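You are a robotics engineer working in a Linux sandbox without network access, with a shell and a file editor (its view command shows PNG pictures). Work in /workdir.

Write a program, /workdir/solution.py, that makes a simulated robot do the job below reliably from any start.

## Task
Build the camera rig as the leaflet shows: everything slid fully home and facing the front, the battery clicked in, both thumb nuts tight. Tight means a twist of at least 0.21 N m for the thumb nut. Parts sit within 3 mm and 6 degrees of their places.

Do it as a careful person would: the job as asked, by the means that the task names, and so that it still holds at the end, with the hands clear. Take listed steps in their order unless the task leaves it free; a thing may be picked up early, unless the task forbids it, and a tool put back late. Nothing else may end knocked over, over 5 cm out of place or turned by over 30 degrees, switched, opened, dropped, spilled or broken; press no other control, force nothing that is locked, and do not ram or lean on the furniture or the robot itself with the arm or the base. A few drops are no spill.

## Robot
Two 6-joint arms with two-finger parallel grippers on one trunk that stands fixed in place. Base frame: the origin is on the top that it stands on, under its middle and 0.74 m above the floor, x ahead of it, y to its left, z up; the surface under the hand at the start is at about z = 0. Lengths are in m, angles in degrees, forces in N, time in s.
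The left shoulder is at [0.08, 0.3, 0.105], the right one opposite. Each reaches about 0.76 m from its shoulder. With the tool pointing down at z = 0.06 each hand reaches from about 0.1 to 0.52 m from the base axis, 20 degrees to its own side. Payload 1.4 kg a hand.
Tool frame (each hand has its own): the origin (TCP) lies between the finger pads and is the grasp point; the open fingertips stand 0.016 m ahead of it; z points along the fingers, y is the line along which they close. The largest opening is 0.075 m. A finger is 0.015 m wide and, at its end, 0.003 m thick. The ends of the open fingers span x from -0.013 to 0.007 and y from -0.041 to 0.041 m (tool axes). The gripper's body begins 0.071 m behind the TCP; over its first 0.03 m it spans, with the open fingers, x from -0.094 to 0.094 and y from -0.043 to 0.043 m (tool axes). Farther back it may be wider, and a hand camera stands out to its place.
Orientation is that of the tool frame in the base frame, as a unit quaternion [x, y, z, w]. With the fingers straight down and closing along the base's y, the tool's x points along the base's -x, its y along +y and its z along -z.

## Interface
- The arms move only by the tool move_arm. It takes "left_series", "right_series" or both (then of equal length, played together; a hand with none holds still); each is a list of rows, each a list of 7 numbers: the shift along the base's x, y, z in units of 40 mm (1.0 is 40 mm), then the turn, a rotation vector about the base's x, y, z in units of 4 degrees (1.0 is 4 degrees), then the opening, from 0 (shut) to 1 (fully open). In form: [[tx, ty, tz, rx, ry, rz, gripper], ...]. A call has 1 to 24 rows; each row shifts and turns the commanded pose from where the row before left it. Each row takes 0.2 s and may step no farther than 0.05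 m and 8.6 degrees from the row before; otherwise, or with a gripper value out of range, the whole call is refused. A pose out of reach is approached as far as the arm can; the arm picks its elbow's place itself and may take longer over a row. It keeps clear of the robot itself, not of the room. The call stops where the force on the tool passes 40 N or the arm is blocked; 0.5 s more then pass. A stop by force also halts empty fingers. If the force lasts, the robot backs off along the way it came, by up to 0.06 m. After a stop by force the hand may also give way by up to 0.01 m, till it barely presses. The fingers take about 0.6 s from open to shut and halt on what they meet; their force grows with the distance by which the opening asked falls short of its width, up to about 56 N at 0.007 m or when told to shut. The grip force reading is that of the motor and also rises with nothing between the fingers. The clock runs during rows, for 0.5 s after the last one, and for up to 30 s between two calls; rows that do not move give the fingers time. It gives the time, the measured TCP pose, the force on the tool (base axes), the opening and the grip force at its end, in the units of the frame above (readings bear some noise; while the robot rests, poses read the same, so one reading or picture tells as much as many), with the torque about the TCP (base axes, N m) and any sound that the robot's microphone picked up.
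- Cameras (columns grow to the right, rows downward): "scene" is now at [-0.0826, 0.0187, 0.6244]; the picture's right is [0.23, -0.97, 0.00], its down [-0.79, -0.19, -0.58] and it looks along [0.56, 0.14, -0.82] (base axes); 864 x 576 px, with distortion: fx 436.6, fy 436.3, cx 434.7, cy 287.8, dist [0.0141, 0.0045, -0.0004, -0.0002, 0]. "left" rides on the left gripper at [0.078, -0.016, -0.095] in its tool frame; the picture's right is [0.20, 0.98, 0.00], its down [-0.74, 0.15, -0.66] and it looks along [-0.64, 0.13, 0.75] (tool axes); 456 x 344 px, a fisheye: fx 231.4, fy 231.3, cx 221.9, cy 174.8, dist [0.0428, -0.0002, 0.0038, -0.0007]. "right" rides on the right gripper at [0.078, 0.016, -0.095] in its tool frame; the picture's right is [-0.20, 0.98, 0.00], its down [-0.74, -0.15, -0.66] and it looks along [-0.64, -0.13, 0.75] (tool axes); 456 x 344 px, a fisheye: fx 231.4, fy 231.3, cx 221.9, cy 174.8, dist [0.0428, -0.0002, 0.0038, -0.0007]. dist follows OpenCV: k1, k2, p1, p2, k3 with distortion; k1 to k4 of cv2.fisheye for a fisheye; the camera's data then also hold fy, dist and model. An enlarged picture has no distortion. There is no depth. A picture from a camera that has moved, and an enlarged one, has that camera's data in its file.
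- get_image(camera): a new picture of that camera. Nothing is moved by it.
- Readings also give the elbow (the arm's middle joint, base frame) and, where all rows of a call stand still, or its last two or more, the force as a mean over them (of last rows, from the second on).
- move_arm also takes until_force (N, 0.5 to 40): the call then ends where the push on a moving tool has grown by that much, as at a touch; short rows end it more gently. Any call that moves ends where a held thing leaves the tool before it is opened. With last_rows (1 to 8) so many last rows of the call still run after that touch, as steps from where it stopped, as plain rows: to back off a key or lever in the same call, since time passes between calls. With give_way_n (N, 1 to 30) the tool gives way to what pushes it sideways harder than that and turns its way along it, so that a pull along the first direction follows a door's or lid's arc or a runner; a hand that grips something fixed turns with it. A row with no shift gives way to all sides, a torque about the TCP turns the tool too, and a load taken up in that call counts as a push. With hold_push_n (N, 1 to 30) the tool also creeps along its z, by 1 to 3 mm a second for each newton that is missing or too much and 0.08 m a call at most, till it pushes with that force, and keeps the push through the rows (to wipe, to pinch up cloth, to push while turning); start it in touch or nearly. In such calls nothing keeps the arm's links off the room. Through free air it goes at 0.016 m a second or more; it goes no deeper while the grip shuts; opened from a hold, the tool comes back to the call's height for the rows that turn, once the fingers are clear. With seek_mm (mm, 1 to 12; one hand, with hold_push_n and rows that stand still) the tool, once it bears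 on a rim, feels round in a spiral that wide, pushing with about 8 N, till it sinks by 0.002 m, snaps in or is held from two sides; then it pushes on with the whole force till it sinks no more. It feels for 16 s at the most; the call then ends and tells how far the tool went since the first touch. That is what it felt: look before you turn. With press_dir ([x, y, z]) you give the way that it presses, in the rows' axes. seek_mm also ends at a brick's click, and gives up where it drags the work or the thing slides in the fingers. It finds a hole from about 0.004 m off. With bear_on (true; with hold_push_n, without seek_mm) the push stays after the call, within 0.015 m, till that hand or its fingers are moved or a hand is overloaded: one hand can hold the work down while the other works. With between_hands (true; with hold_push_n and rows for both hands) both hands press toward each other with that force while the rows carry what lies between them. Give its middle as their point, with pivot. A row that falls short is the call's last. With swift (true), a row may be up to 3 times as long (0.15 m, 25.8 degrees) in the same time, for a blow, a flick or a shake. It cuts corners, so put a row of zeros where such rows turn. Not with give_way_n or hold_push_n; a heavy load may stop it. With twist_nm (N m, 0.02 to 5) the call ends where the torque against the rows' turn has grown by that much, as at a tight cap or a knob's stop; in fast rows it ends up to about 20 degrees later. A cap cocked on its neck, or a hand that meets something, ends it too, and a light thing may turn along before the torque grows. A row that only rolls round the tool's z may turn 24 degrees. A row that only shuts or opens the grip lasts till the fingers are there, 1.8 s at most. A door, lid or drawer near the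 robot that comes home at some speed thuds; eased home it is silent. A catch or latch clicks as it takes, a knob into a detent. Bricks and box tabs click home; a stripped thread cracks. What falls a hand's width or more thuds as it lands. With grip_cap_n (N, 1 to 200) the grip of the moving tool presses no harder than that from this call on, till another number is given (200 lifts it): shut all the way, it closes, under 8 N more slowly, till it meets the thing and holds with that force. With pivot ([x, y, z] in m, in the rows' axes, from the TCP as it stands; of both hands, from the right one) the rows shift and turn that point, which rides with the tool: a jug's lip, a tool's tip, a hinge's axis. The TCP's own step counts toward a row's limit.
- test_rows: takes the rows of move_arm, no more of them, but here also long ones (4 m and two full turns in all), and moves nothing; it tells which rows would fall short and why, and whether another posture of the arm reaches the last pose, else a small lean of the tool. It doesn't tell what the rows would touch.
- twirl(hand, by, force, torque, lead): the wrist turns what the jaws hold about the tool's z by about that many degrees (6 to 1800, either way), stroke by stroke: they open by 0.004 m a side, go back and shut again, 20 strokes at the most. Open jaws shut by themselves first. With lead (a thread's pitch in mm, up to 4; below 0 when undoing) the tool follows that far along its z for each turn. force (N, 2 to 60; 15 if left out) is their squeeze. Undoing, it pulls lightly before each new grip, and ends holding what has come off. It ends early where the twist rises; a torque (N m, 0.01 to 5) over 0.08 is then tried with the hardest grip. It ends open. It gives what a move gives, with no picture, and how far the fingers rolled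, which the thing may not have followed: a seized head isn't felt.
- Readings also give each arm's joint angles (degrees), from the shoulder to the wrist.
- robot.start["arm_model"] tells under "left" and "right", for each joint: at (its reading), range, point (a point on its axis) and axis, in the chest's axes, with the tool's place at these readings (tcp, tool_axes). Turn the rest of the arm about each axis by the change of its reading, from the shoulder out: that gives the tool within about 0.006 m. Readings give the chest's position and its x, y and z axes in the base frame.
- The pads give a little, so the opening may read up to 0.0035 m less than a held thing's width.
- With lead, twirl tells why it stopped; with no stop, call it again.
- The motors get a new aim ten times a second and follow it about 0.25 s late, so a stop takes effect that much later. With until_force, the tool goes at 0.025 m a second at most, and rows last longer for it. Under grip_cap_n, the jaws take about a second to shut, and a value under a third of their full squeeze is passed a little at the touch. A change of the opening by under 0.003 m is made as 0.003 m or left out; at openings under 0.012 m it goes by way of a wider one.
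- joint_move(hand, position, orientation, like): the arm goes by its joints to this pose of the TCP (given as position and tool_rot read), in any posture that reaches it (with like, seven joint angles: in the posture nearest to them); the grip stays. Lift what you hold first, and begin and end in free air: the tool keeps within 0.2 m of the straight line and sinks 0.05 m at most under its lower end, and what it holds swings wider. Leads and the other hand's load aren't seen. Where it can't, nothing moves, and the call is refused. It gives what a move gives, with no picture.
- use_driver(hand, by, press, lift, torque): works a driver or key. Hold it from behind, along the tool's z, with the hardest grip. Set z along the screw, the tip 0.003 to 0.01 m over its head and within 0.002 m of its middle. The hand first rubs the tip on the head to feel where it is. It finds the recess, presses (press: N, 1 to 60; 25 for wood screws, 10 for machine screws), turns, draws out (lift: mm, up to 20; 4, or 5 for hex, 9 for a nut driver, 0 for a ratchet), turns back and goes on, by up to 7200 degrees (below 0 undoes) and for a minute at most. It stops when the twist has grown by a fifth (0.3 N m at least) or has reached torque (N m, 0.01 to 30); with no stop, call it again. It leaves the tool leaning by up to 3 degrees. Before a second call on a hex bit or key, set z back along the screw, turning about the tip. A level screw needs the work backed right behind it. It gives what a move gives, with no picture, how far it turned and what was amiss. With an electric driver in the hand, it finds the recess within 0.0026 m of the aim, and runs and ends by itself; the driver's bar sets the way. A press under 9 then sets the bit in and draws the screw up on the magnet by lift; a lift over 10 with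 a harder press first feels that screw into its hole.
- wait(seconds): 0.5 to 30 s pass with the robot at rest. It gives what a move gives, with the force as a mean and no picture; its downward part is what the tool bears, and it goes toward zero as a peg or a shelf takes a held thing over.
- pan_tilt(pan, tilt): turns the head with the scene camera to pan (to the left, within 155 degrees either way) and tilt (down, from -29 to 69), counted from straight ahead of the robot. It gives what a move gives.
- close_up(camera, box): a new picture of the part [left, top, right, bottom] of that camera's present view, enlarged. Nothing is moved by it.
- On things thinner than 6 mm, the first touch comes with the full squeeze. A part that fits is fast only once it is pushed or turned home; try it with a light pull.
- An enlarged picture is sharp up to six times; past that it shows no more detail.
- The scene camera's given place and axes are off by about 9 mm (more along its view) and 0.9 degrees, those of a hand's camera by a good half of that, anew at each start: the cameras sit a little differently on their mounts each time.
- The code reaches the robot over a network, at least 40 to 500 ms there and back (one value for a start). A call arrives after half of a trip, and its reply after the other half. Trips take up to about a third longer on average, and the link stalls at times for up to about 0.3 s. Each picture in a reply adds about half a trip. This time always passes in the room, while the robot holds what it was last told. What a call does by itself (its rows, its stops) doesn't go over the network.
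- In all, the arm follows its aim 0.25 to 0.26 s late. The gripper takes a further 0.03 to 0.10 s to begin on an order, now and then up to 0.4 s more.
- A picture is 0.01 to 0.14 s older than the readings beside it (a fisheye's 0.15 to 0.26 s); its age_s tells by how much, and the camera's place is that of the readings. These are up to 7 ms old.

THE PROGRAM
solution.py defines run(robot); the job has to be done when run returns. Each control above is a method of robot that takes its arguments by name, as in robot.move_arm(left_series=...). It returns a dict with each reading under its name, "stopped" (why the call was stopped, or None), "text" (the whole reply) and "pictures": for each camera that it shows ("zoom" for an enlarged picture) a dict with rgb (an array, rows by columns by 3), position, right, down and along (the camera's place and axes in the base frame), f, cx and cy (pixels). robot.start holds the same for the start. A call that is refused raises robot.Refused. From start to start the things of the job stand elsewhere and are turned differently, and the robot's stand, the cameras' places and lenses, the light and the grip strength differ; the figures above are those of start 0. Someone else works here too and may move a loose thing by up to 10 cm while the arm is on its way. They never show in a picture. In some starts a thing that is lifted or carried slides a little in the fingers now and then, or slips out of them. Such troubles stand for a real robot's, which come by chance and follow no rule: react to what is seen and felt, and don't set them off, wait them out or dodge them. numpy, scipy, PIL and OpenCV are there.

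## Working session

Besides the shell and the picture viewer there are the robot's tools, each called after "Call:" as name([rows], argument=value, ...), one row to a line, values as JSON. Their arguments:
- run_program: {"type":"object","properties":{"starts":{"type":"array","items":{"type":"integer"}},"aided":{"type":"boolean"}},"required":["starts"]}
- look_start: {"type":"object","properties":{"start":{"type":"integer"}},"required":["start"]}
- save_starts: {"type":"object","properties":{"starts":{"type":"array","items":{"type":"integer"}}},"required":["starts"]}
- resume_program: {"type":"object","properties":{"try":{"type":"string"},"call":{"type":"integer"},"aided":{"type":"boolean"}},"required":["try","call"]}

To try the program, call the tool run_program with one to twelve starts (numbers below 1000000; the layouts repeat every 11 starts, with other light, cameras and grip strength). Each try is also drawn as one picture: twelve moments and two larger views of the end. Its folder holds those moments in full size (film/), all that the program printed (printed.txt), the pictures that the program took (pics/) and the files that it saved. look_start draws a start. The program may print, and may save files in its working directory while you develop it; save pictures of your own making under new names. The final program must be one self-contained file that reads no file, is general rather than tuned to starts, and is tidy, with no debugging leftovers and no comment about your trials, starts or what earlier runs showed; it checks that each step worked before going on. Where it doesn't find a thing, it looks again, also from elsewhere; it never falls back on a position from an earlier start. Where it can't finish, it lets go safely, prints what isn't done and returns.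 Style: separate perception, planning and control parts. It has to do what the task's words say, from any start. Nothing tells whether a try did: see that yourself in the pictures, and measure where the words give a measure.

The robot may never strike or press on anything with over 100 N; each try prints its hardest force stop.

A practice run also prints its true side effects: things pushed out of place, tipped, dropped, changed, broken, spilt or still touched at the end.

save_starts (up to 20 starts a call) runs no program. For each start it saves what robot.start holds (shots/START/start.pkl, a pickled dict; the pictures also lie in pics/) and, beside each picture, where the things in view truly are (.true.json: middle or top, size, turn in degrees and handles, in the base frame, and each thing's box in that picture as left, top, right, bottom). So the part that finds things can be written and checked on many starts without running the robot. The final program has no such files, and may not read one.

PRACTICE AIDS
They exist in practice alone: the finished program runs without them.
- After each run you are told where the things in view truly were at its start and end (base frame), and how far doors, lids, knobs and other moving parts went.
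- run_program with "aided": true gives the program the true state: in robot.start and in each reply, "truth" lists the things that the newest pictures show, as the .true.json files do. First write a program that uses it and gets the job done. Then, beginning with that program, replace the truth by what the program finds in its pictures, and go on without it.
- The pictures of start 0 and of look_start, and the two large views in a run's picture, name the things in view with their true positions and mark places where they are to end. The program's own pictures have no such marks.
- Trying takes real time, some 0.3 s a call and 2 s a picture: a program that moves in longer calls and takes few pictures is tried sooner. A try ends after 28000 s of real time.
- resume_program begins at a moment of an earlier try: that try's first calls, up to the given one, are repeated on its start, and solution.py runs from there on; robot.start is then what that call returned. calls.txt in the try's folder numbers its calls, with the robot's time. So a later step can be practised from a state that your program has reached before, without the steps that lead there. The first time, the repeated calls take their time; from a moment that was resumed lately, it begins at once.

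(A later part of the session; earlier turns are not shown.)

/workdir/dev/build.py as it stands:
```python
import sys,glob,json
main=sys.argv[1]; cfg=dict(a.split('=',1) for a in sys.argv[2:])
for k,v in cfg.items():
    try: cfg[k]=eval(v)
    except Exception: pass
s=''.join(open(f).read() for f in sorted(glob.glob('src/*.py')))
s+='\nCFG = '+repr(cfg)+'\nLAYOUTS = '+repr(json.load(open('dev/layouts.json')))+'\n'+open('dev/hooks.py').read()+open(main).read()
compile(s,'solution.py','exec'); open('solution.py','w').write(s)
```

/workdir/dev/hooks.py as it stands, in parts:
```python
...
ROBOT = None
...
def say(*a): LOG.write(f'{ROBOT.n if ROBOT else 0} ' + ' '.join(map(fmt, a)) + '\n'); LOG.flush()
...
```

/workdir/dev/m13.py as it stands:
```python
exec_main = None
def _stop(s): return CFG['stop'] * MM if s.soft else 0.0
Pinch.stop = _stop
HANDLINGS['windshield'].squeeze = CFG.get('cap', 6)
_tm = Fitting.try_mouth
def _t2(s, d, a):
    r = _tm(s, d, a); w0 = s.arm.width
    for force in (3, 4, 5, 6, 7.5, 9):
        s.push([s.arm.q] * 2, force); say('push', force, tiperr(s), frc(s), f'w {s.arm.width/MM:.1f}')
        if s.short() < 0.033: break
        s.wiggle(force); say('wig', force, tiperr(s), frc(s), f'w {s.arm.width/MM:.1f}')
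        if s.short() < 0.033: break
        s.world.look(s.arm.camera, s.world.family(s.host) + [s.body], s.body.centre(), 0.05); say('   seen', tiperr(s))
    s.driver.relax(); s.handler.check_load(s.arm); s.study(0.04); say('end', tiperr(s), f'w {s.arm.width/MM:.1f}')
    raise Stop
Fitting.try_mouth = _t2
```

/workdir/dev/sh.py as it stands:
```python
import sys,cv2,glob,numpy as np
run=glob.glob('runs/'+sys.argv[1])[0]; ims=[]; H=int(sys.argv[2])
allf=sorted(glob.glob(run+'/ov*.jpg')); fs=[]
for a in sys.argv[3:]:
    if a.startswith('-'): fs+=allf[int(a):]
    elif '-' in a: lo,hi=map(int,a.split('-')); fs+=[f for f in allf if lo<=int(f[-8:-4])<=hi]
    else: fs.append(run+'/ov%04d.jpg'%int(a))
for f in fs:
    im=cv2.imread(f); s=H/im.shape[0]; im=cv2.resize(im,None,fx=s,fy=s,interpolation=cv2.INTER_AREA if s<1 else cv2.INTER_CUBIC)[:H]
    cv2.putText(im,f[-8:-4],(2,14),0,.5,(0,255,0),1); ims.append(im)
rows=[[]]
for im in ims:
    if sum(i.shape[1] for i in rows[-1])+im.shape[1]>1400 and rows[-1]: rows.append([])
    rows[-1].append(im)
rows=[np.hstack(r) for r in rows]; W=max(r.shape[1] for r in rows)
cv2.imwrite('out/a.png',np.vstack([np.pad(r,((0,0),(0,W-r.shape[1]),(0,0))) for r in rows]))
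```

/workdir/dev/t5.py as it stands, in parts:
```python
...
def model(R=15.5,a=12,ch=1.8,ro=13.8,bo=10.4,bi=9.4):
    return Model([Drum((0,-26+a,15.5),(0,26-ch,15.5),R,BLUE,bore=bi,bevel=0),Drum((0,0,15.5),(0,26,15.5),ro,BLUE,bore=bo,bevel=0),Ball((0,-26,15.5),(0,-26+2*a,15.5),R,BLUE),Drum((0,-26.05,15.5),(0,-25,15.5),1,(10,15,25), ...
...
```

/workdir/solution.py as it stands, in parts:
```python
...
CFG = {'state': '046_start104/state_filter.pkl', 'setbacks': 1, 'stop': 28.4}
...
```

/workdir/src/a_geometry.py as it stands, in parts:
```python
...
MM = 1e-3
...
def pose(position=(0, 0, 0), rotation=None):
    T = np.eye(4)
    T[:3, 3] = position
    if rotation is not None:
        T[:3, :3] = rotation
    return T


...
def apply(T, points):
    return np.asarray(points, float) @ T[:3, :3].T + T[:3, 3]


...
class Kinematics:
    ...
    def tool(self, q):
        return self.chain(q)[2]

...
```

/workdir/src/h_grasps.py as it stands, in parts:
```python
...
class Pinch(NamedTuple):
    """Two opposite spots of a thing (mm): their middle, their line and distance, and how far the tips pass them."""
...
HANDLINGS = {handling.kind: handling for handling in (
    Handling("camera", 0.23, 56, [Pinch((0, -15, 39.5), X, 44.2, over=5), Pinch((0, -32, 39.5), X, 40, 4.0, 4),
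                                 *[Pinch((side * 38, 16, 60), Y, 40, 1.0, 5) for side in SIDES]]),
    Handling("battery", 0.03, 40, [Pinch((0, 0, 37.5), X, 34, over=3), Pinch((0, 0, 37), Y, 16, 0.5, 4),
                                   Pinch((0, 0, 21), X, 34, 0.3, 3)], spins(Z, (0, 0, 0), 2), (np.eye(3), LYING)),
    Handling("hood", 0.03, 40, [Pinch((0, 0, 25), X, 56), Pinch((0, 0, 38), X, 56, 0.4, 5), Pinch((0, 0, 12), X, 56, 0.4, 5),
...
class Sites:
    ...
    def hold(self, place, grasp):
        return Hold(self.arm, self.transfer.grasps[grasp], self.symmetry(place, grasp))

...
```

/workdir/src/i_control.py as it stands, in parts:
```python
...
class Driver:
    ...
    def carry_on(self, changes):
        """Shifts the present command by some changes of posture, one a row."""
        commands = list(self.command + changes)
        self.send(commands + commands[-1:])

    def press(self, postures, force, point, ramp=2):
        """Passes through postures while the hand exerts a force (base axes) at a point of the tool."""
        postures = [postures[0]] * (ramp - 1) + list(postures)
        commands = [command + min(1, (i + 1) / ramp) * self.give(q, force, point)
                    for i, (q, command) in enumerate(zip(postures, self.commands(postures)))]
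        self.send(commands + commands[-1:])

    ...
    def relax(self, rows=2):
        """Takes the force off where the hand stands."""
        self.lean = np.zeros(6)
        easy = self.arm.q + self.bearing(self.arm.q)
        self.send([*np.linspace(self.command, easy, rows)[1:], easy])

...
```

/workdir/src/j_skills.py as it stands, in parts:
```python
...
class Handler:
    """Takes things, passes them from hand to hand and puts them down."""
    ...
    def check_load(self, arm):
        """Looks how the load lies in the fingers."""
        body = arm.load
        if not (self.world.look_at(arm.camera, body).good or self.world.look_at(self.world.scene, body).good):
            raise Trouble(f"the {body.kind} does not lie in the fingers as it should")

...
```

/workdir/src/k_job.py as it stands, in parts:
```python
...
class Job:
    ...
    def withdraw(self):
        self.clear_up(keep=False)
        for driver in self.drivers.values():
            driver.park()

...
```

```bash
cd /workdir && sed -n '1,/approach/p' runs/055*/log.txt | grep -vE "wiggle|see . (stand|bar)" | sed -E 's/ +/ /g' | cut -c1-130 | grep -v "see . [^w]"; python3 dev/sh.py '055*' 420 847 850 873 884 885 886
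```

```text
832 ===== windshield cpu 0 11:35:12
832 plan_leg windshield r(0, -2, 15.5)5deg cost 5.7 seat
837 see r windshield 0.92 357mm [2.9 0.6 0.7 -0.3 -0.3 -0.0] 
837 overlook True
839 see r windshield 1.15 362mm [0.5 1.6 2.9 0.0 0.2 -0.8] 
841 see r windshield 1.15 358mm [0.3 0.4 0.5 0.1 0.0 -0.4] 
844 reach [0.4 -1.6 -0.5 0.1 0.0 0.3]
845 seize 28.5/31 2.4
846 TROUBLE the right arm was stopped: stopped in row 7 (right hand): the held thing left the tool; the commanded pose is now the 
846 SEND from [27.0, 51.0, 54.0, 70.0, 5.0, -40.0] to [26.0, 51.0, 47.0, 77.0, 5.0, -40.0] 7 at [26.0, 51.0, 47.0, 77.0, 5.0, -40.
846 ===== windshield cpu 2 11:35:30
847 TROUBLE the right arm was stopped: stopped in row 3 (right hand): the held thing left the tool; the commanded pose is now the 
847 SEND from [26.0, 51.0, 47.0, 77.0, 5.0, -40.0] to [26.0, 51.0, 47.0, 77.0, 5.0, -40.0] 3 at [26.0, 51.0, 47.0, 77.0, 5.0, -40.
851 go_to_lookout 40 right [ 0.43 -0.09 0.18]
853 recall windshield True
853 search right missing [] cpu 2
853 plan_leg windshield r(0, -2, 15.5)1deg cost 4.6 seat
856 see r windshield 0.92 359mm [-2.3 4.3 -1.1 -3.0 -0.0 1.8] 
856 overlook True
858 see r windshield 1.01 365mm [-1.1 0.2 -0.0 -0.3 0.2 -1.3] 
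860 see r windshield 0.97 358mm [-0.2 -0.3 -1.2 -0.2 0.1 -0.7] 
862 reach [0.6 0.2 -0.6 -0.1 0.2 0.1]
863 seize 26.8/31 3
865 see r windshield 0.97 326mm [0.4 2.7 0.0 4.0 -0.2 0.1] 
865 check_load [-1.9 -0.1 -3.2 0.2 -3.8 0.1]
868 see r windshield 1.06 331mm [-0.0 0.1 0.0 -0.2 -0.2 -0.5] 
868 check_load [-2.0 -0.1 -3.2 0.3 -4.0 -0.1]
869 see r windshield 0.90 340mm [-0.3 0.2 0.1 0.6 0.2 0.3] 
870 see r windshield 1.06 333mm [0.0 -0.0 0.0 -0.2 -0.1 -0.1] 
873 see r windshield 1.01 297mm [0.0 0.0 -0.0 -0.2 -0.2 -0.3] 
874 see s windshield 0.00 2mm [0.0 0.0 0.0 0.0 -0.0 -0.0] few
874 approach [[0.8, -50.0, -0.8]] doubt [0.8 0.4 0.4 0.4 1.8 0.4][ WARN:0@0.009] global loadsave.cpp:275 findDecoder imread_('runs/055_start104/ov0847.jpg'): can't open/read file: check file path/integrity
Traceback (most recent call last):
  File "/workdir/dev/sh.py", line 9, in <module>
    im=cv2.imread(f); s=H/im.shape[0]; im=cv2.resize(im,None,fx=s,fy=s,interpolation=cv2.INTER_AREA if s<1 else cv2.INTER_CUBIC)[:H]
                          ^^^^^^^^
AttributeError: 'NoneType' object has no attribute 'shape'
```

View /workdir/out/a.png

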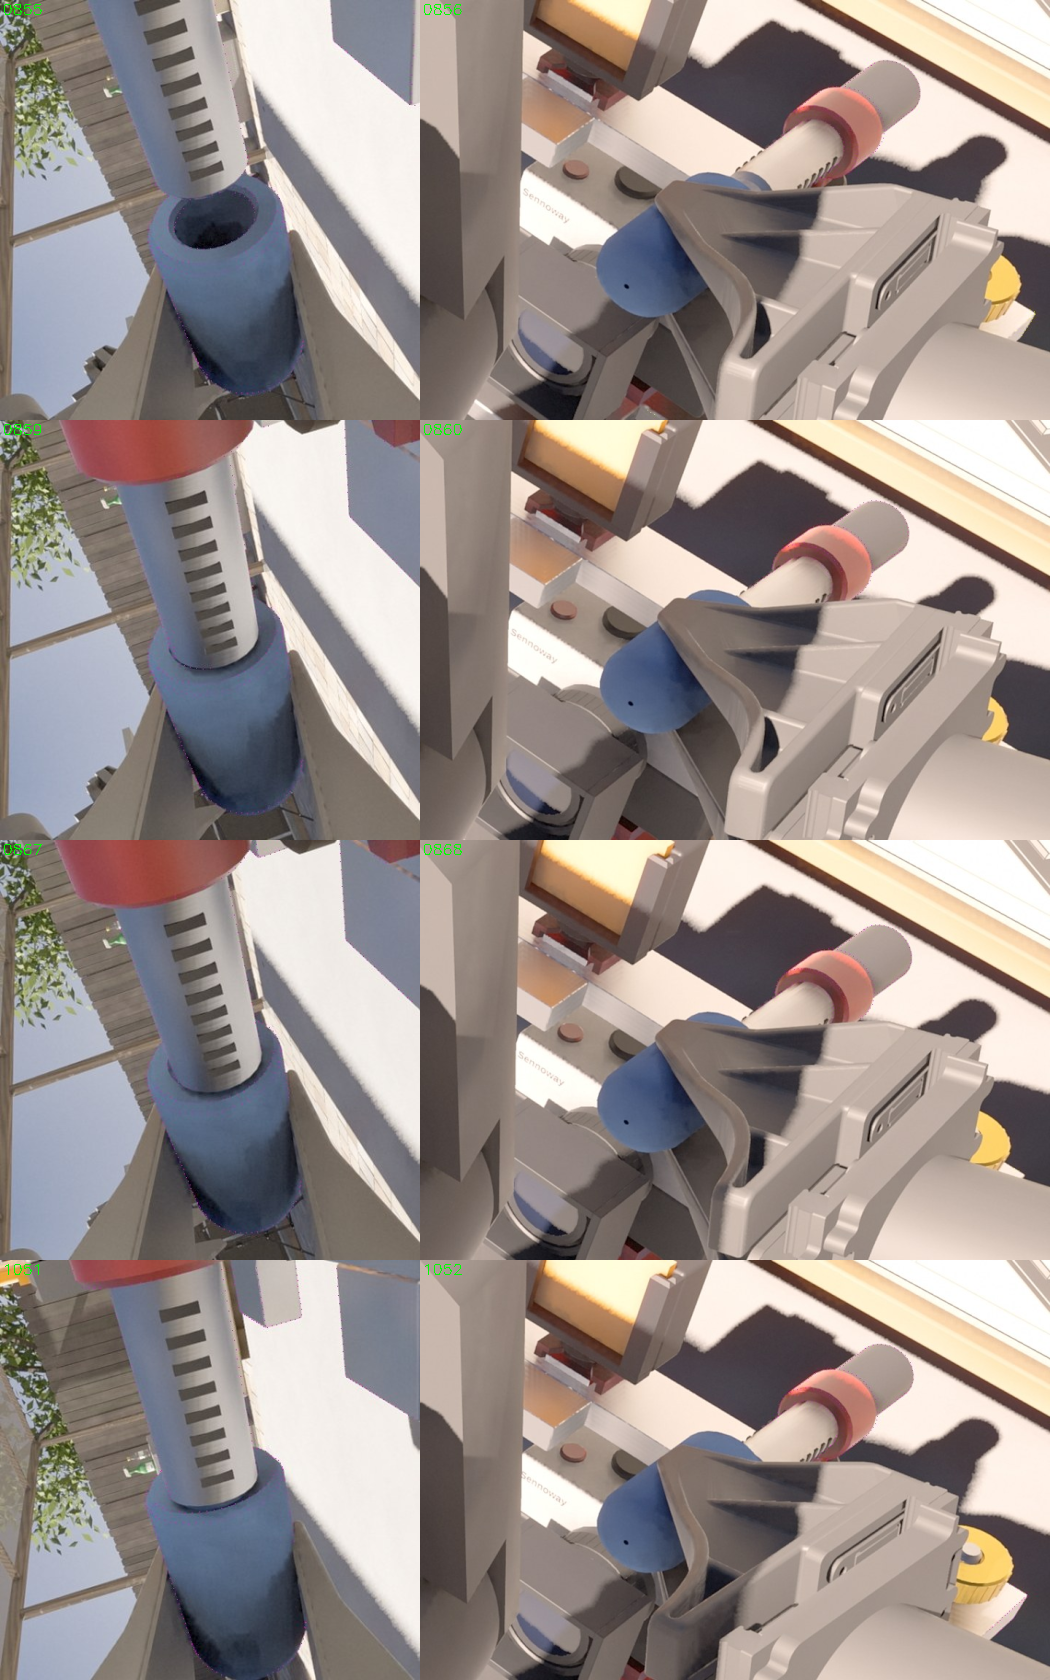

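```bash
cd /workdir && python3 dev/sh.py '055*' 380 873 884 885 886
```

```text
(no output)
```

View /workdir/out/a.png

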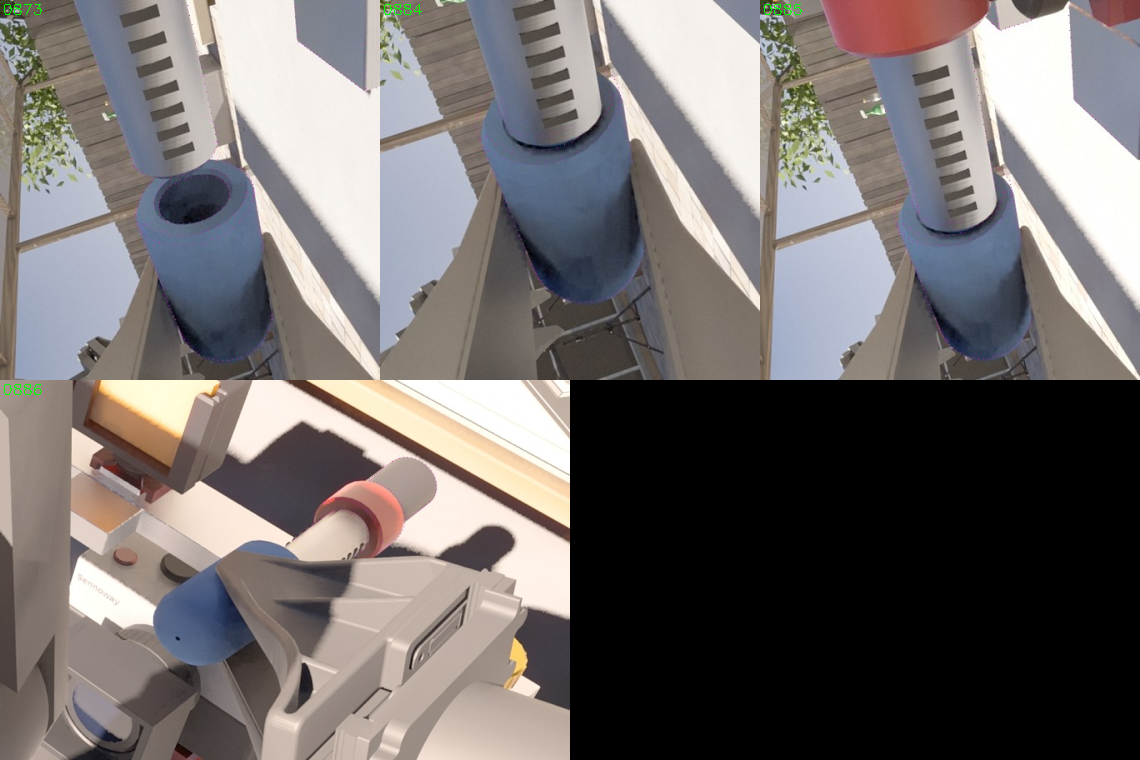

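```bash
cd /workdir && sed -i 's/if s.short() < 0.033: break/if s.arm.width > 0.029 or s.short() < 0.025: break/' dev/m13.py && cat dev/m10.py dev/m13.py > /tmp/m.py && python3 dev/build.py /tmp/m.py state=046_start104/state_filter.pkl setbacks=1 stop=0 cap=14
```

```text
(no output)
```

Call:
resume_program(try="046_start104", call=832)

```text
start 104: the program ran to its end; ended at 1758 s after 89 calls; force stops 0; side effects: vr muff is still touched; picture: runs/056_start104/film.png
truly, at the start (base frame, m): rig stand middle [0.427, 0.301, 0.082], turned -89.0 degrees; compact camera middle [0.453, 0.545, 0.035], turned -3.0 degrees; lens hood middle [0.278, 0.607, 0.025], turned -20.0 degrees; wooden grip middle [0.416, 0.763, 0.048], turned 52.0 degrees; wooden grip middle [0.181, 0.18, 0.048], turned 27.0 degrees; top bar middle [0.202, 0.373, 0.009], turned -82.0 degrees; camera light middle [0.465, 0.039, 0.03], turned 14.0 degrees; colour filter middle [0.382, 0.075, 0.034], turned -85.0 degrees; shotgun microphone middle [0.317, 0.048, 0.024], turned 13.0 degrees; foam windshield middle [0.483, -0.107, 0.015], turned 158.0 degrees; camera battery middle [0.356, 0.533, 0.008], turned 6.0 degrees; thumb nut middle [0.411, 0.463, 0.008], turned -126.0 degrees; thumb nut middle [0.292, 0.268, 0.008], turned 46.0 degrees; filter holder middle [0.382, 0.075, 0.011], turned -85.0 degrees
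truly, at the end (base frame, m): rig stand middle [0.427, 0.301, 0.082], turned -89.0 degrees; compact camera middle [0.415, 0.301, 0.075], turned -89.0 degrees; lens hood middle [0.379, 0.301, 0.079], turned -89.0 degrees; wooden grip middle [0.434, 0.197, 0.087], turned -73.0 degrees; wooden grip middle [0.431, 0.407, 0.087], turned 17.0 degrees; top bar middle [0.421, 0.302, 0.144], turned -89.0 degrees; camera light middle [0.43, 0.348, 0.177], turned -89.0 degrees; colour filter middle [0.423, 0.348, 0.195], turned -89.0 degrees; shotgun microphone middle [0.427, 0.257, 0.171], turned -89.0 degrees; foam windshield middle [0.372, 0.258, 0.181], turned -88.0 degrees; camera battery middle [0.433, 0.274, 0.104], turned 91.0 degrees; thumb nut middle [0.431, 0.407, 0.154], turned -24.0 degrees; thumb nut middle [0.434, 0.197, 0.154], turned -89.0 degrees; filter holder middle [0.38, 0.077, 0.011], turned -85.0 degrees; rig leaflet middle [0.664, 0.3, 0.273], turned -90.0 degrees
Setback: the windshield does not lie in the fingers as it should.
```

```bash
cd /workdir && sed -n '/seize/,$p' runs/056*/log.txt | grep -vE "wiggle|see . (stand|bar|micr)" | sed -E 's/ +/ /g' | cut -c1-130
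```

```text
843 seize 23.0/31 8.4
845 see r windshield 0.95 314mm [0.5 -0.2 -0.5 0.4 0.1 0.2] 
845 check_load [2.8 -0.2 2.9 -0.1 0.1 0.2]
848 see r windshield 1.07 316mm [0.2 0.1 0.0 -0.5 -0.1 -0.1] 
848 check_load [2.7 -0.2 3.1 -0.0 0.2 -0.0]
849 see r windshield 0.96 313mm [-0.1 0.2 0.1 0.4 -0.0 0.3] 
850 see r windshield 1.07 319mm [0.1 -0.0 -0.1 -0.2 -0.2 -0.2] 
853 see r windshield 1.02 261mm [0.1 -0.1 -0.1 -0.2 -0.2 -0.0] 
854 approach [[2.0, -49.1, 0.0]] doubt [0.6 0.5 0.4 0.4 0.9 0.4]
857 home_in 0.24
858 try_mouth 0 False [[-2.4, -37.5, 1.3]] [ 4. -4. -1.] w 23.0
859 push 3 [[-1.5, -34.8, 1.1]] [ 4. -7. -1.] w 23.0
860 wig 3 [[-0.7, -31.6, 0.6]] [ 3. -7. -1.] w 23.0
861 see r windshield 0.92 190mm [-0.4 0.2 -0.1 -0.3 0.0 0.7] 
861 seen [[-2.1, -33.6, -0.3]]
862 push 4 [[-2.4, -32.8, -0.7]] [ 2. -7. 0.] w 23.0
863 wig 4 [[-1.7, -26.5, -0.6]] [ 3. -9. -2.] w 30.0
865 see r windshield 0.49 219mm [-0.5 0.2 -0.5 0.1 -0.1 -0.5] BAD
866 see s windshield 0.01 10mm [0.0 0.0 0.0 0.0 0.0 -0.0] few
866 TROUBLE the windshield does not lie in the fingers as it should
866 ===== windshield cpu 4 11:40:30
870 see r windshield 0.99 314mm [-0.2 -1.4 -0.3 2.9 0.0 -11.9] WIDE
870 check_load [4.1 -0.2 2.9 0.2 -11.8 -0.1]
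871 see s windshield 0.66 23mm [-0.2 -0.7 -0.4 -0.0 -0.0 0.0] few
878 see r windshield 1.19 351mm [2.4 0.5 0.6 -0.1 -0.0 0.2] 
878 plan_leg windshield r(0, -2, 15.5)15deg cost 2.6 seat
881 see r windshield 1.11 170mm [1.4 -2.1 2.5 -0.2 0.1 -0.2] 
881 see r holder 0.91 638mm [1.2 0.5 -1.3 -0.2 0.1 -0.2] 
881 overlook True
883 see r windshield 1.18 329mm [3.8 0.0 -0.3 -0.3 -0.1 -0.0] 
885 see r windshield 1.13 346mm [0.8 -0.2 0.1 -0.1 -0.0 0.2] 
886 reach [-0.2 0.1 -1.4 -0.2 -0.1 -0.1]
887 seize 22.2/31 11.3
889 see r windshield 0.94 316mm [0.4 -0.7 -0.7 -0.1 0.2 1.0] 
889 check_load [2.0 -0.2 -0.1 -0.3 0.3 0.7]
891 see r windshield 0.84 321mm [0.1 -0.0 -0.1 0.1 0.2 0.1] 
891 check_load [2.0 -0.2 -0.1 -0.5 0.3 0.8]
892 see r windshield 0.68 318mm [-0.3 0.0 0.2 -0.3 -0.0 0.2] 
893 see r windshield 0.71 320mm [-0.0 -0.2 0.0 -0.3 -0.0 0.1] 
896 see r windshield 0.93 287mm [0.1 -0.1 0.1 -0.3 -0.1 -0.2] 
897 approach [[-0.8, -50.7, 2.7]] doubt [0.9 0.4 0.6 0.5 2.3 0.5]
905 home_in 0.18
906 try_mouth 0 False [[-3.4, -37.9, 1.5]] [ 3. -3. -0.] w 22.2
907 push 3 [[-2.3, -35.3, 1.9]] [ 2. -5. -1.] w 22.2
908 wig 3 [[-0.5, -32.9, 2.9]] [-2. -4. 1.] w 22.2
909 see r windshield 0.70 224mm [0.3 -0.3 0.2 -0.2 -0.0 -0.3] 
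909 seen [[-0.5, -37.9, 1.7]]
910 push 4 [[-0.1, -37.3, 1.7]] [-1. -5. -1.] w 22.2
911 wig 4 [[-0.4, -36.7, 1.2]] [-1. -6. -0.] w 22.2
912 see r windshield 0.70 226mm [0.2 -0.3 0.2 -0.2 -0.0 -0.3] 
912 seen [[-0.4, -37.5, 1.1]]
913 push 5 [[-0.0, -37.1, 1.0]] [-1. -6. 0.] w 22.2
914 wig 5 [[-0.6, -36.5, 0.7]] [-3. -6. 0.] w 22.2
915 see r windshield 0.73 228mm [0.2 -0.4 0.3 -0.3 -0.1 -0.3] 
915 seen [[-0.8, -37.4, 0.8]]
916 push 6 [[0.0, -37.1, 0.5]] [-1. -6. 1.] w 22.2
917 wig 6 [[5.4, -25.2, 2.2]] [-7. -2. 0.] w 30.2
919 see r windshield 0.78 265mm [0.5 -0.1 0.3 0.0 0.1 -0.7] 
919 check_load [1.9 -0.1 0.4 -0.3 0.3 0.2]
920 see r windshield 0.77 239mm [0.3 -0.1 0.0 0.2 0.0 -0.5] 
921 see s windshield 0.27 14mm [-0.1 -0.0 0.0 0.0 -0.0 0.0] few
921 end [[3.1, -27.4, 1.0]] w 30.2
921 FINISHED ['camera', 'battery', 'hood', 'left grip', 'right grip', 'top bar', 'left nut', 'right nut', 'light', 'microphone', '
```

```bash
cd /workdir && python3 dev/sh.py '056*' 380 861 865 870 909 919 920
```

```text
(no output)
```

View /workdir/out/a.png

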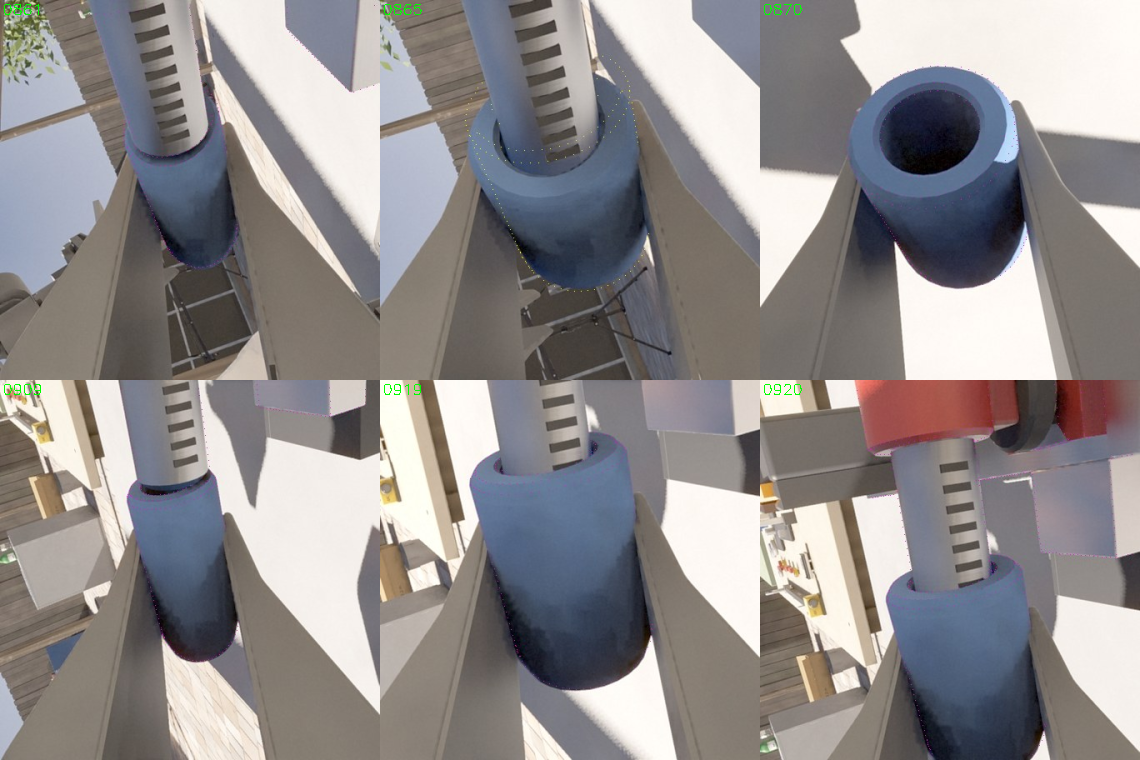

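```bash
cd /workdir && sed -n '/^class Edges/,$p' src/d_vision.py
```

```text
class Edges:
    """The edge points of some models that one view should show."""

    def __init__(self, view, camera, models, poses, wanted, spacing, limit=260):
        eye, to_camera = camera[:3, 3], inv(camera)
        found = [(np.zeros((0, 3)),) * 3 + (np.zeros(0, int), np.zeros(0))]
        for i in wanted:
            T = poses[i]
            sharp, points, tangents = models[i].outline(apply(np.linalg.inv(T), eye))
            sharp, points, tangents = apply(T, sharp), apply(T, points), tangents @ T[:3, :3].T
            local = apply(to_camera, points)
            pixels = view.project(local)
            length = np.linalg.norm(view.project(local + Model.STEP * tangents @ camera[:3, :3]) - pixels, axis=1)
            length *= view.shows(pixels, 4) & (local[:, 2] > 0.02)
            gap = max(spacing, length.sum() / (2 * limit))
            keep = np.flatnonzero(np.diff(np.floor(np.cumsum(np.minimum(length / gap, 1))), prepend=0) > 0)
            found.append((sharp[keep], points[keep], tangents[keep], np.full(len(keep), i),
                          Model.STEP * np.maximum(1, gap / length[keep])))
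        sharp, points, tangents, body, span = [np.concatenate(column) for column in zip(*found)]
        distance = np.linalg.norm(sharp - eye, axis=1)
        rays = unit(sharp - eye)
        across = unit(np.cross(rays, tangents))
        offset = across * (0.25 * MM / distance[:, None])
        t, normals, colours, which = [a.reshape((2, len(rays)) + a.shape[1:]) for a in
                                      trace(models, poses, eye, unit(np.vstack([rays + offset, rays - offset])))]
        slack = 0.5 * MM + 0.6 * MM / np.maximum(np.abs((normals * rays).sum(-1)), 0.06)
        step = colours[0] - colours[1]
        bend = (normals[0] * normals[1]).sum(1) < 0.9
        jump = np.minimum(t.max(0), 9) - np.minimum(t.min(0), 9) > 2 * MM + slack.max(0)
        paint = np.nan_to_num(np.abs(step).max(1), nan=1) > 0.2
        keep = ((t > distance - slack).all(0) & ((which == body) & (t < distance + slack)).any(0)
                & (bend | jump | paint))
        self.view, self.points, self.body, self.span = view, points[keep], body[keep], span[keep]
        self.step, self.distance, across = np.nan_to_num(step[keep]), distance[keep], across[keep]
        self.plain = (~paint & ~bend)[keep]
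        local = apply(to_camera, self.points)
        self.pixels = view.project(local)
        slopes = np.stack([view.project(local + 1e-5 * axis) - self.pixels for axis in camera[:3, :3]], 2) / 1e-5
        along = unit((slopes @ tangents[keep, :, None])[..., 0])
        self.normals = along[:, ::-1] * [1, -1]
        self.normals *= np.sign((self.normals * (slopes @ across[..., None])[..., 0]).sum(1))[:, None]
        self.gradient = (self.normals[:, None] @ slopes)[:, 0]

    def peaks(self, level, reach, count=5):
        """The picture's edges across each point: their offsets in pixels and how well they suit it (0 to 1)."""
        size = 2 ** level
        offsets = np.arange(-reach - 2, reach + 3) * size
        along = self.normals[:, ::-1] * [1, -1]
        pixels = (self.pixels[:, None, None] + offsets[:, None, None] * self.normals[:, None, None]
                  + (np.arange(-2, 3) * 1.3 * size)[:, None] * along[:, None, None])
        colours = self.view.sample(pixels, level)
        slope = colours[:, 2:] - colours[:, :-2]
        mean = slope.mean(2)
        light = mean.mean(2)
        expected_light = self.step.mean(1, keepdims=True)
        expected_hue = self.step - expected_light
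        wrong_way = (np.abs(expected_light) > 0.7) & (light * expected_light < 0)
        grey = np.abs(light) * np.where(wrong_way, 0.15, 1.0)
        hue = np.maximum(((mean - light[..., None]) * unit(expected_hue)[:, None]).sum(2), 0)
        coloured = np.linalg.norm(expected_hue, axis=1, keepdims=True) > 0.3
        strength = np.where(coloured, 0.8 * hue + 0.03 * grey, grey)
        skew = np.abs((colours[:, 1:-1, 3:] - colours[:, 1:-1, :2]).mean((2, 3))) * 0.5
        before, here, after = strength[:, :-2], strength[:, 1:-1], strength[:, 2:]
        weight = here ** 2 / (here ** 2 + 0.03 ** 2 + (1.5 * skew[:, 1:-1]) ** 2)
        weight *= 0.6 + 0.4 * here / (here + 0.15)
        weight *= (here > before) & (here >= after) & self.view.shows(pixels[:, 2:-2, 2], size)
        between = np.clip(0.5 * (before - after) / np.minimum(before - 2 * here + after, -1e-9), -0.5, 0.5)
        best = np.argsort(-weight, axis=1)[:, :count]
        return (np.take_along_axis(offsets[2:-2] + between * size, best, 1),
                np.take_along_axis(weight, best, 1))


class Fit:
    """Finds the unknowns that make models lie on the edges of pictures.

    place(x) gives the cameras' poses and the bodies' poses; x has a normal prior.
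    Only the wanted bodies are fitted, the others just hide them.
    """

    def __init__(self, views, models, wanted, place, covariance, start=None):
        self.views, self.models, self.wanted, self.place = views, models, list(wanted), place
        self.prior = np.linalg.inv(covariance)
        self.x = np.zeros(len(covariance)) if start is None else np.array(start, float)
        self.covariance = covariance
        self.random = np.random.default_rng(0)
        self.support, self.length, self.score = {}, {}, 0.0

    def motions(self):
        """Poses of cameras and bodies, and their twists per unknown."""
        cameras, poses = self.place(self.x)
        frames = np.array([*cameras, *poses])
        twists = np.zeros((len(frames), 6, len(self.x)))
        back = np.linalg.inv(frames)
        for k in range(len(self.x)):
            moved = self.place(self.x + 1e-6 * np.eye(len(self.x))[k])
            change = (np.array([*moved[0], *moved[1]]) - frames) @ back / 1e-6
            twists[:, :, k] = change[:, [0, 1, 2, 2, 0, 1], [3, 3, 3, 1, 2, 0]]
        return cameras, poses, twists[:len(cameras)], twists[len(cameras):]

    def measure(self, spread, spacing):
        """Edge candidates for all model points, searched as far as the covariance `spread` lets them stray."""
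        cameras, poses, camera_twists, body_twists = self.motions()
        rows = []
        for view, camera, camera_twist in zip(self.views, cameras, camera_twists):
            edges = Edges(view, camera, self.models, poses, self.wanted, spacing)
            if not len(edges.points):
                continue
            lever = np.hstack([edges.gradient, np.cross(edges.points, edges.gradient)])
            slopes = (lever[:, None] @ (body_twists[edges.body] - camera_twist))[:, 0]
            stray = 2.5 * np.percentile(np.sqrt(((slopes @ spread) * slopes).sum(1)), 85) + 3
            level = int(np.clip(np.ceil(np.log2(stray / 22)), 0, 3))
            offsets, weights = edges.peaks(level, int(min(stray / 2 ** level, 30)) + 1, 6)
            per_metre = np.linalg.norm(edges.gradient, axis=1)
            noise = np.hypot(0.8 * 2 ** level, 0.25 * MM * per_metre)
            worth = np.minimum(edges.span / (6 * MM), 1) * np.where(edges.plain, 0.4, 1.0)
            rows.append((slopes / noise[:, None], offsets / noise[:, None], weights, worth, edges.body, edges.span))
        return [np.concatenate(column) for column in zip(*rows)] if rows else None

    def search(self, slopes, offsets, weights, worth, spread):
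        """The best step within the spread, by sifting random steps."""
        pick = self.random.permutation(len(slopes))[:350]
        share = worth[pick] * worth.sum() / worth[pick].sum()
        slopes, half = slopes[pick].astype(np.float32), 80
        grid = np.arange(-half, half + 1) / 2
        row = (np.arange(len(pick)) * len(grid) + half)[None]
        root = np.linalg.cholesky(spread + 1e-14 * np.eye(len(spread)))
        steps = self.random.normal(size=(2500, len(spread))) @ root.T * 1.1
        for width, stride in ((2.2, 0.45), (1.8, 0.3), (1.5, 0.2), (1.3, 0.12), (1.1, 0.07), (1.0, 0.04)):
            table = (weights[pick, :, None] * np.exp(-0.5 * ((grid - offsets[pick, :, None]) / width) ** 2)).max(1)
            table = (np.log(0.25 + table) * share[:, None]).astype(np.float32).ravel()
            index = np.clip(np.rint(2 * steps.astype(np.float32) @ slopes.T), -half, half).astype(np.int32)
            total = self.x + steps
            value = table[index + row].sum(1) - 0.5 * ((total @ self.prior) * total).sum(1)
            best = steps[np.argsort(-value)[:40]]
            fresh = self.random.normal(size=(800, len(spread))) @ root.T * stride * self.random.uniform(0.2, 1, (800, 1))
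            mates = best[self.random.integers(0, 40, (2, 800))]
            fresh += (mates[0] - mates[1]) * self.random.uniform(0, 0.8, (800, 1))
            steps = np.vstack([best, np.tile(best, (20, 1)) + fresh])
        return best[0]

    def settle(self, step, slopes, offsets, weights, worth, body, span):
        for width in (2.0, 1.6, 1.3, 1.1, 1.0, 1.0, 1.0):
            near = weights * np.exp(-0.5 * ((offsets - (slopes @ step)[:, None]) / width) ** 2)
            trust = near / (near.sum(1, keepdims=True) + 0.25) * worth[:, None]
            information = slopes.T @ (slopes * trust.sum(1)[:, None]) + self.prior
            step = np.linalg.solve(information, slopes.T @ (trust * offsets).sum(1) - self.prior @ self.x)
        self.x, self.covariance = self.x + step, np.linalg.inv(information)
        match = near.max(1)
        for i in self.wanted:
            mine = body == i
            self.length[i] = span[mine].sum()
            self.support[i] = (match * worth)[mine].sum() / (worth[mine].sum() + 1e-9)
        self.score = (np.log(0.25 + match) * worth).sum() / worth.sum() - math.log(0.25)

    def run(self, spread=None, searches=2, spacing=5.0):
        spread = self.covariance if spread is None else spread
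        for round_ in range(searches + 2):
            found = self.measure(spread, spacing)
            if found is None:
                self.support, self.length = {i: 0.0 for i in self.wanted}, {i: 0.0 for i in self.wanted}
                break
            step = self.search(*found[:4], spread) if round_ < searches else np.zeros(len(self.x))
            self.settle(step, *found)
            narrowed = spread / 9 + self.covariance
            spread = narrowed if round_ + 1 < searches else 2 * self.covariance
        return self
```

```bash
cd /workdir && cat > dev/m14.py <<'E'
def _stop(s): return 0.0
Pinch.stop = _stop
HANDLINGS['windshield'].squeeze = CFG.get('cap', 6)
_tk = Handler.take
def _t2(s, body, hold):
    _tk(s, body, hold); arm = hold.arm; d = s.drivers[arm]
    def rep(t): say(t, f'w {arm.width/MM:.1f}', ROBOT.last[arm.hand + '_grasp_force'], d.force, arm.tool.pose()[:3, 3] / MM)
    rep('start')
    for force in (2, 4, 6, 8, 11):
        d.press([arm.q] * 2, -force * Z, apply(body.local, body.model.centre)); rep(f'press {force}')
        d.carry_on(np.zeros((8, 6))); rep('  hold')
    d.relax(); rep('relax'); d.withdraw(0.03 * Z); rep('up'); s.check_load(arm)
    d.carry_on(np.zeros((20, 6))); rep('  hold')
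    raise Stop
Handler.take = _t2
E
cat dev/m10.py dev/m14.py > /tmp/m.py && python3 dev/build.py /tmp/m.py state=046_start104/state_filter.pkl setbacks=0 cap=14
```

```text
(no output)
```

Call:
resume_program(try="046_start104", call=832)

```text
start 104: the program ran to its end; ended at 1657 s after 27 calls; force stops 0; side effects: vr muff is still touched; picture: runs/057_start104/film.png
truly, at the start (base frame, m): rig stand middle [0.427, 0.301, 0.082], turned -89.0 degrees; compact camera middle [0.453, 0.545, 0.035], turned -3.0 degrees; lens hood middle [0.278, 0.607, 0.025], turned -20.0 degrees; wooden grip middle [0.416, 0.763, 0.048], turned 52.0 degrees; wooden grip middle [0.181, 0.18, 0.048], turned 27.0 degrees; top bar middle [0.202, 0.373, 0.009], turned -82.0 degrees; camera light middle [0.465, 0.039, 0.03], turned 14.0 degrees; colour filter middle [0.382, 0.075, 0.034], turned -85.0 degrees; shotgun microphone middle [0.317, 0.048, 0.024], turned 13.0 degrees; foam windshield middle [0.483, -0.107, 0.015], turned 158.0 degrees; camera battery middle [0.356, 0.533, 0.008], turned 6.0 degrees; thumb nut middle [0.411, 0.463, 0.008], turned -126.0 degrees; thumb nut middle [0.292, 0.268, 0.008], turned 46.0 degrees; filter holder middle [0.382, 0.075, 0.011], turned -85.0 degrees
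truly, at the end (base frame, m): rig stand middle [0.427, 0.301, 0.082], turned -89.0 degrees; compact camera middle [0.415, 0.301, 0.075], turned -89.0 degrees; lens hood middle [0.379, 0.301, 0.079], turned -89.0 degrees; wooden grip middle [0.434, 0.197, 0.087], turned -73.0 degrees; wooden grip middle [0.431, 0.407, 0.087], turned 17.0 degrees; top bar middle [0.421, 0.302, 0.144], turned -89.0 degrees; camera light middle [0.43, 0.348, 0.177], turned -89.0 degrees; colour filter middle [0.423, 0.348, 0.195], turned -89.0 degrees; shotgun microphone middle [0.426, 0.257, 0.171], turned -89.0 degrees; foam windshield middle [0.483, -0.108, 0.045], turned 158.0 degrees; camera battery middle [0.433, 0.274, 0.104], turned 91.0 degrees; thumb nut middle [0.431, 0.407, 0.154], turned -24.0 degrees; thumb nut middle [0.434, 0.197, 0.154], turned -89.0 degrees; filter holder middle [0.38, 0.077, 0.011], turned -85.0 degrees
```

```bash
cd /workdir && sed -n '/seize/,$p' runs/057*/log.txt | grep -vE "wiggle|see . (stand|bar|micr)" | sed -E 's/ +/ /g' | cut -c1-130
```

```text
845 seize 22.8/31 10.4
845 start w 22.8 10.4 [2.7 1.2 1.6] [ 482.74 -111.18 20.96]
846 press 2 w 22.6 9.2 [-1.3 -0.9 1.5] [ 482.51 -111.12 20.48]
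847 hold w 22.6 9.5 [-2.5 -0.9 1.4] [ 482.36 -111.19 20.31]
848 press 4 w 22.6 9.3 [-2.1 -0.9 2.9] [ 482.34 -111.1 19.83]
849 hold w 22.6 9.9 [-2. -0.1 3.5] [ 482.34 -111.01 19.84]
850 press 6 w 22.6 9.2 [4.6 0.6 8. ] [ 482.32 -110.71 19.5 ]
851 hold w 22.6 9 [3.8 1.2 8. ] [ 482.32 -110.71 19.5 ]
852 press 8 w 22.6 9.3 [-0.5 -2. 7.9] [ 482.25 -110.63 19.04]
853 hold w 22.6 9 [-1.6 -0.8 7.9] [ 482.28 -110.61 19.05]
854 press 11 w 22.6 9.3 [-1.8 -0.8 11.6] [ 482.21 -110.39 18.61]
855 hold w 22.6 9 [-2.5 -1.7 9.4] [ 482.24 -110.37 18.63]
856 relax w 22.6 9 [-6.3 -2.9 -0.6] [ 482.05 -111.27 20.67]
857 up w 22.6 9.2 [-6.1 -2.5 -2.5] [ 480.12 -112.58 50.47]
858 see r windshield 0.96 315mm [0.4 -0.4 -0.0 0.3 0.0 0.1] 
858 check_load [1.3 -0.2 0.5 0.0 -0.3 0.2]
859 hold w 22.6 9.2 [-4.8 -2.4 -2. ] [ 480.22 -112.59 50.59]
859 FINISHED ['camera', 'battery', 'hood', 'left grip', 'right grip', 'top bar', 'left nut', 'right nut', 'light', 'microphone', '
```

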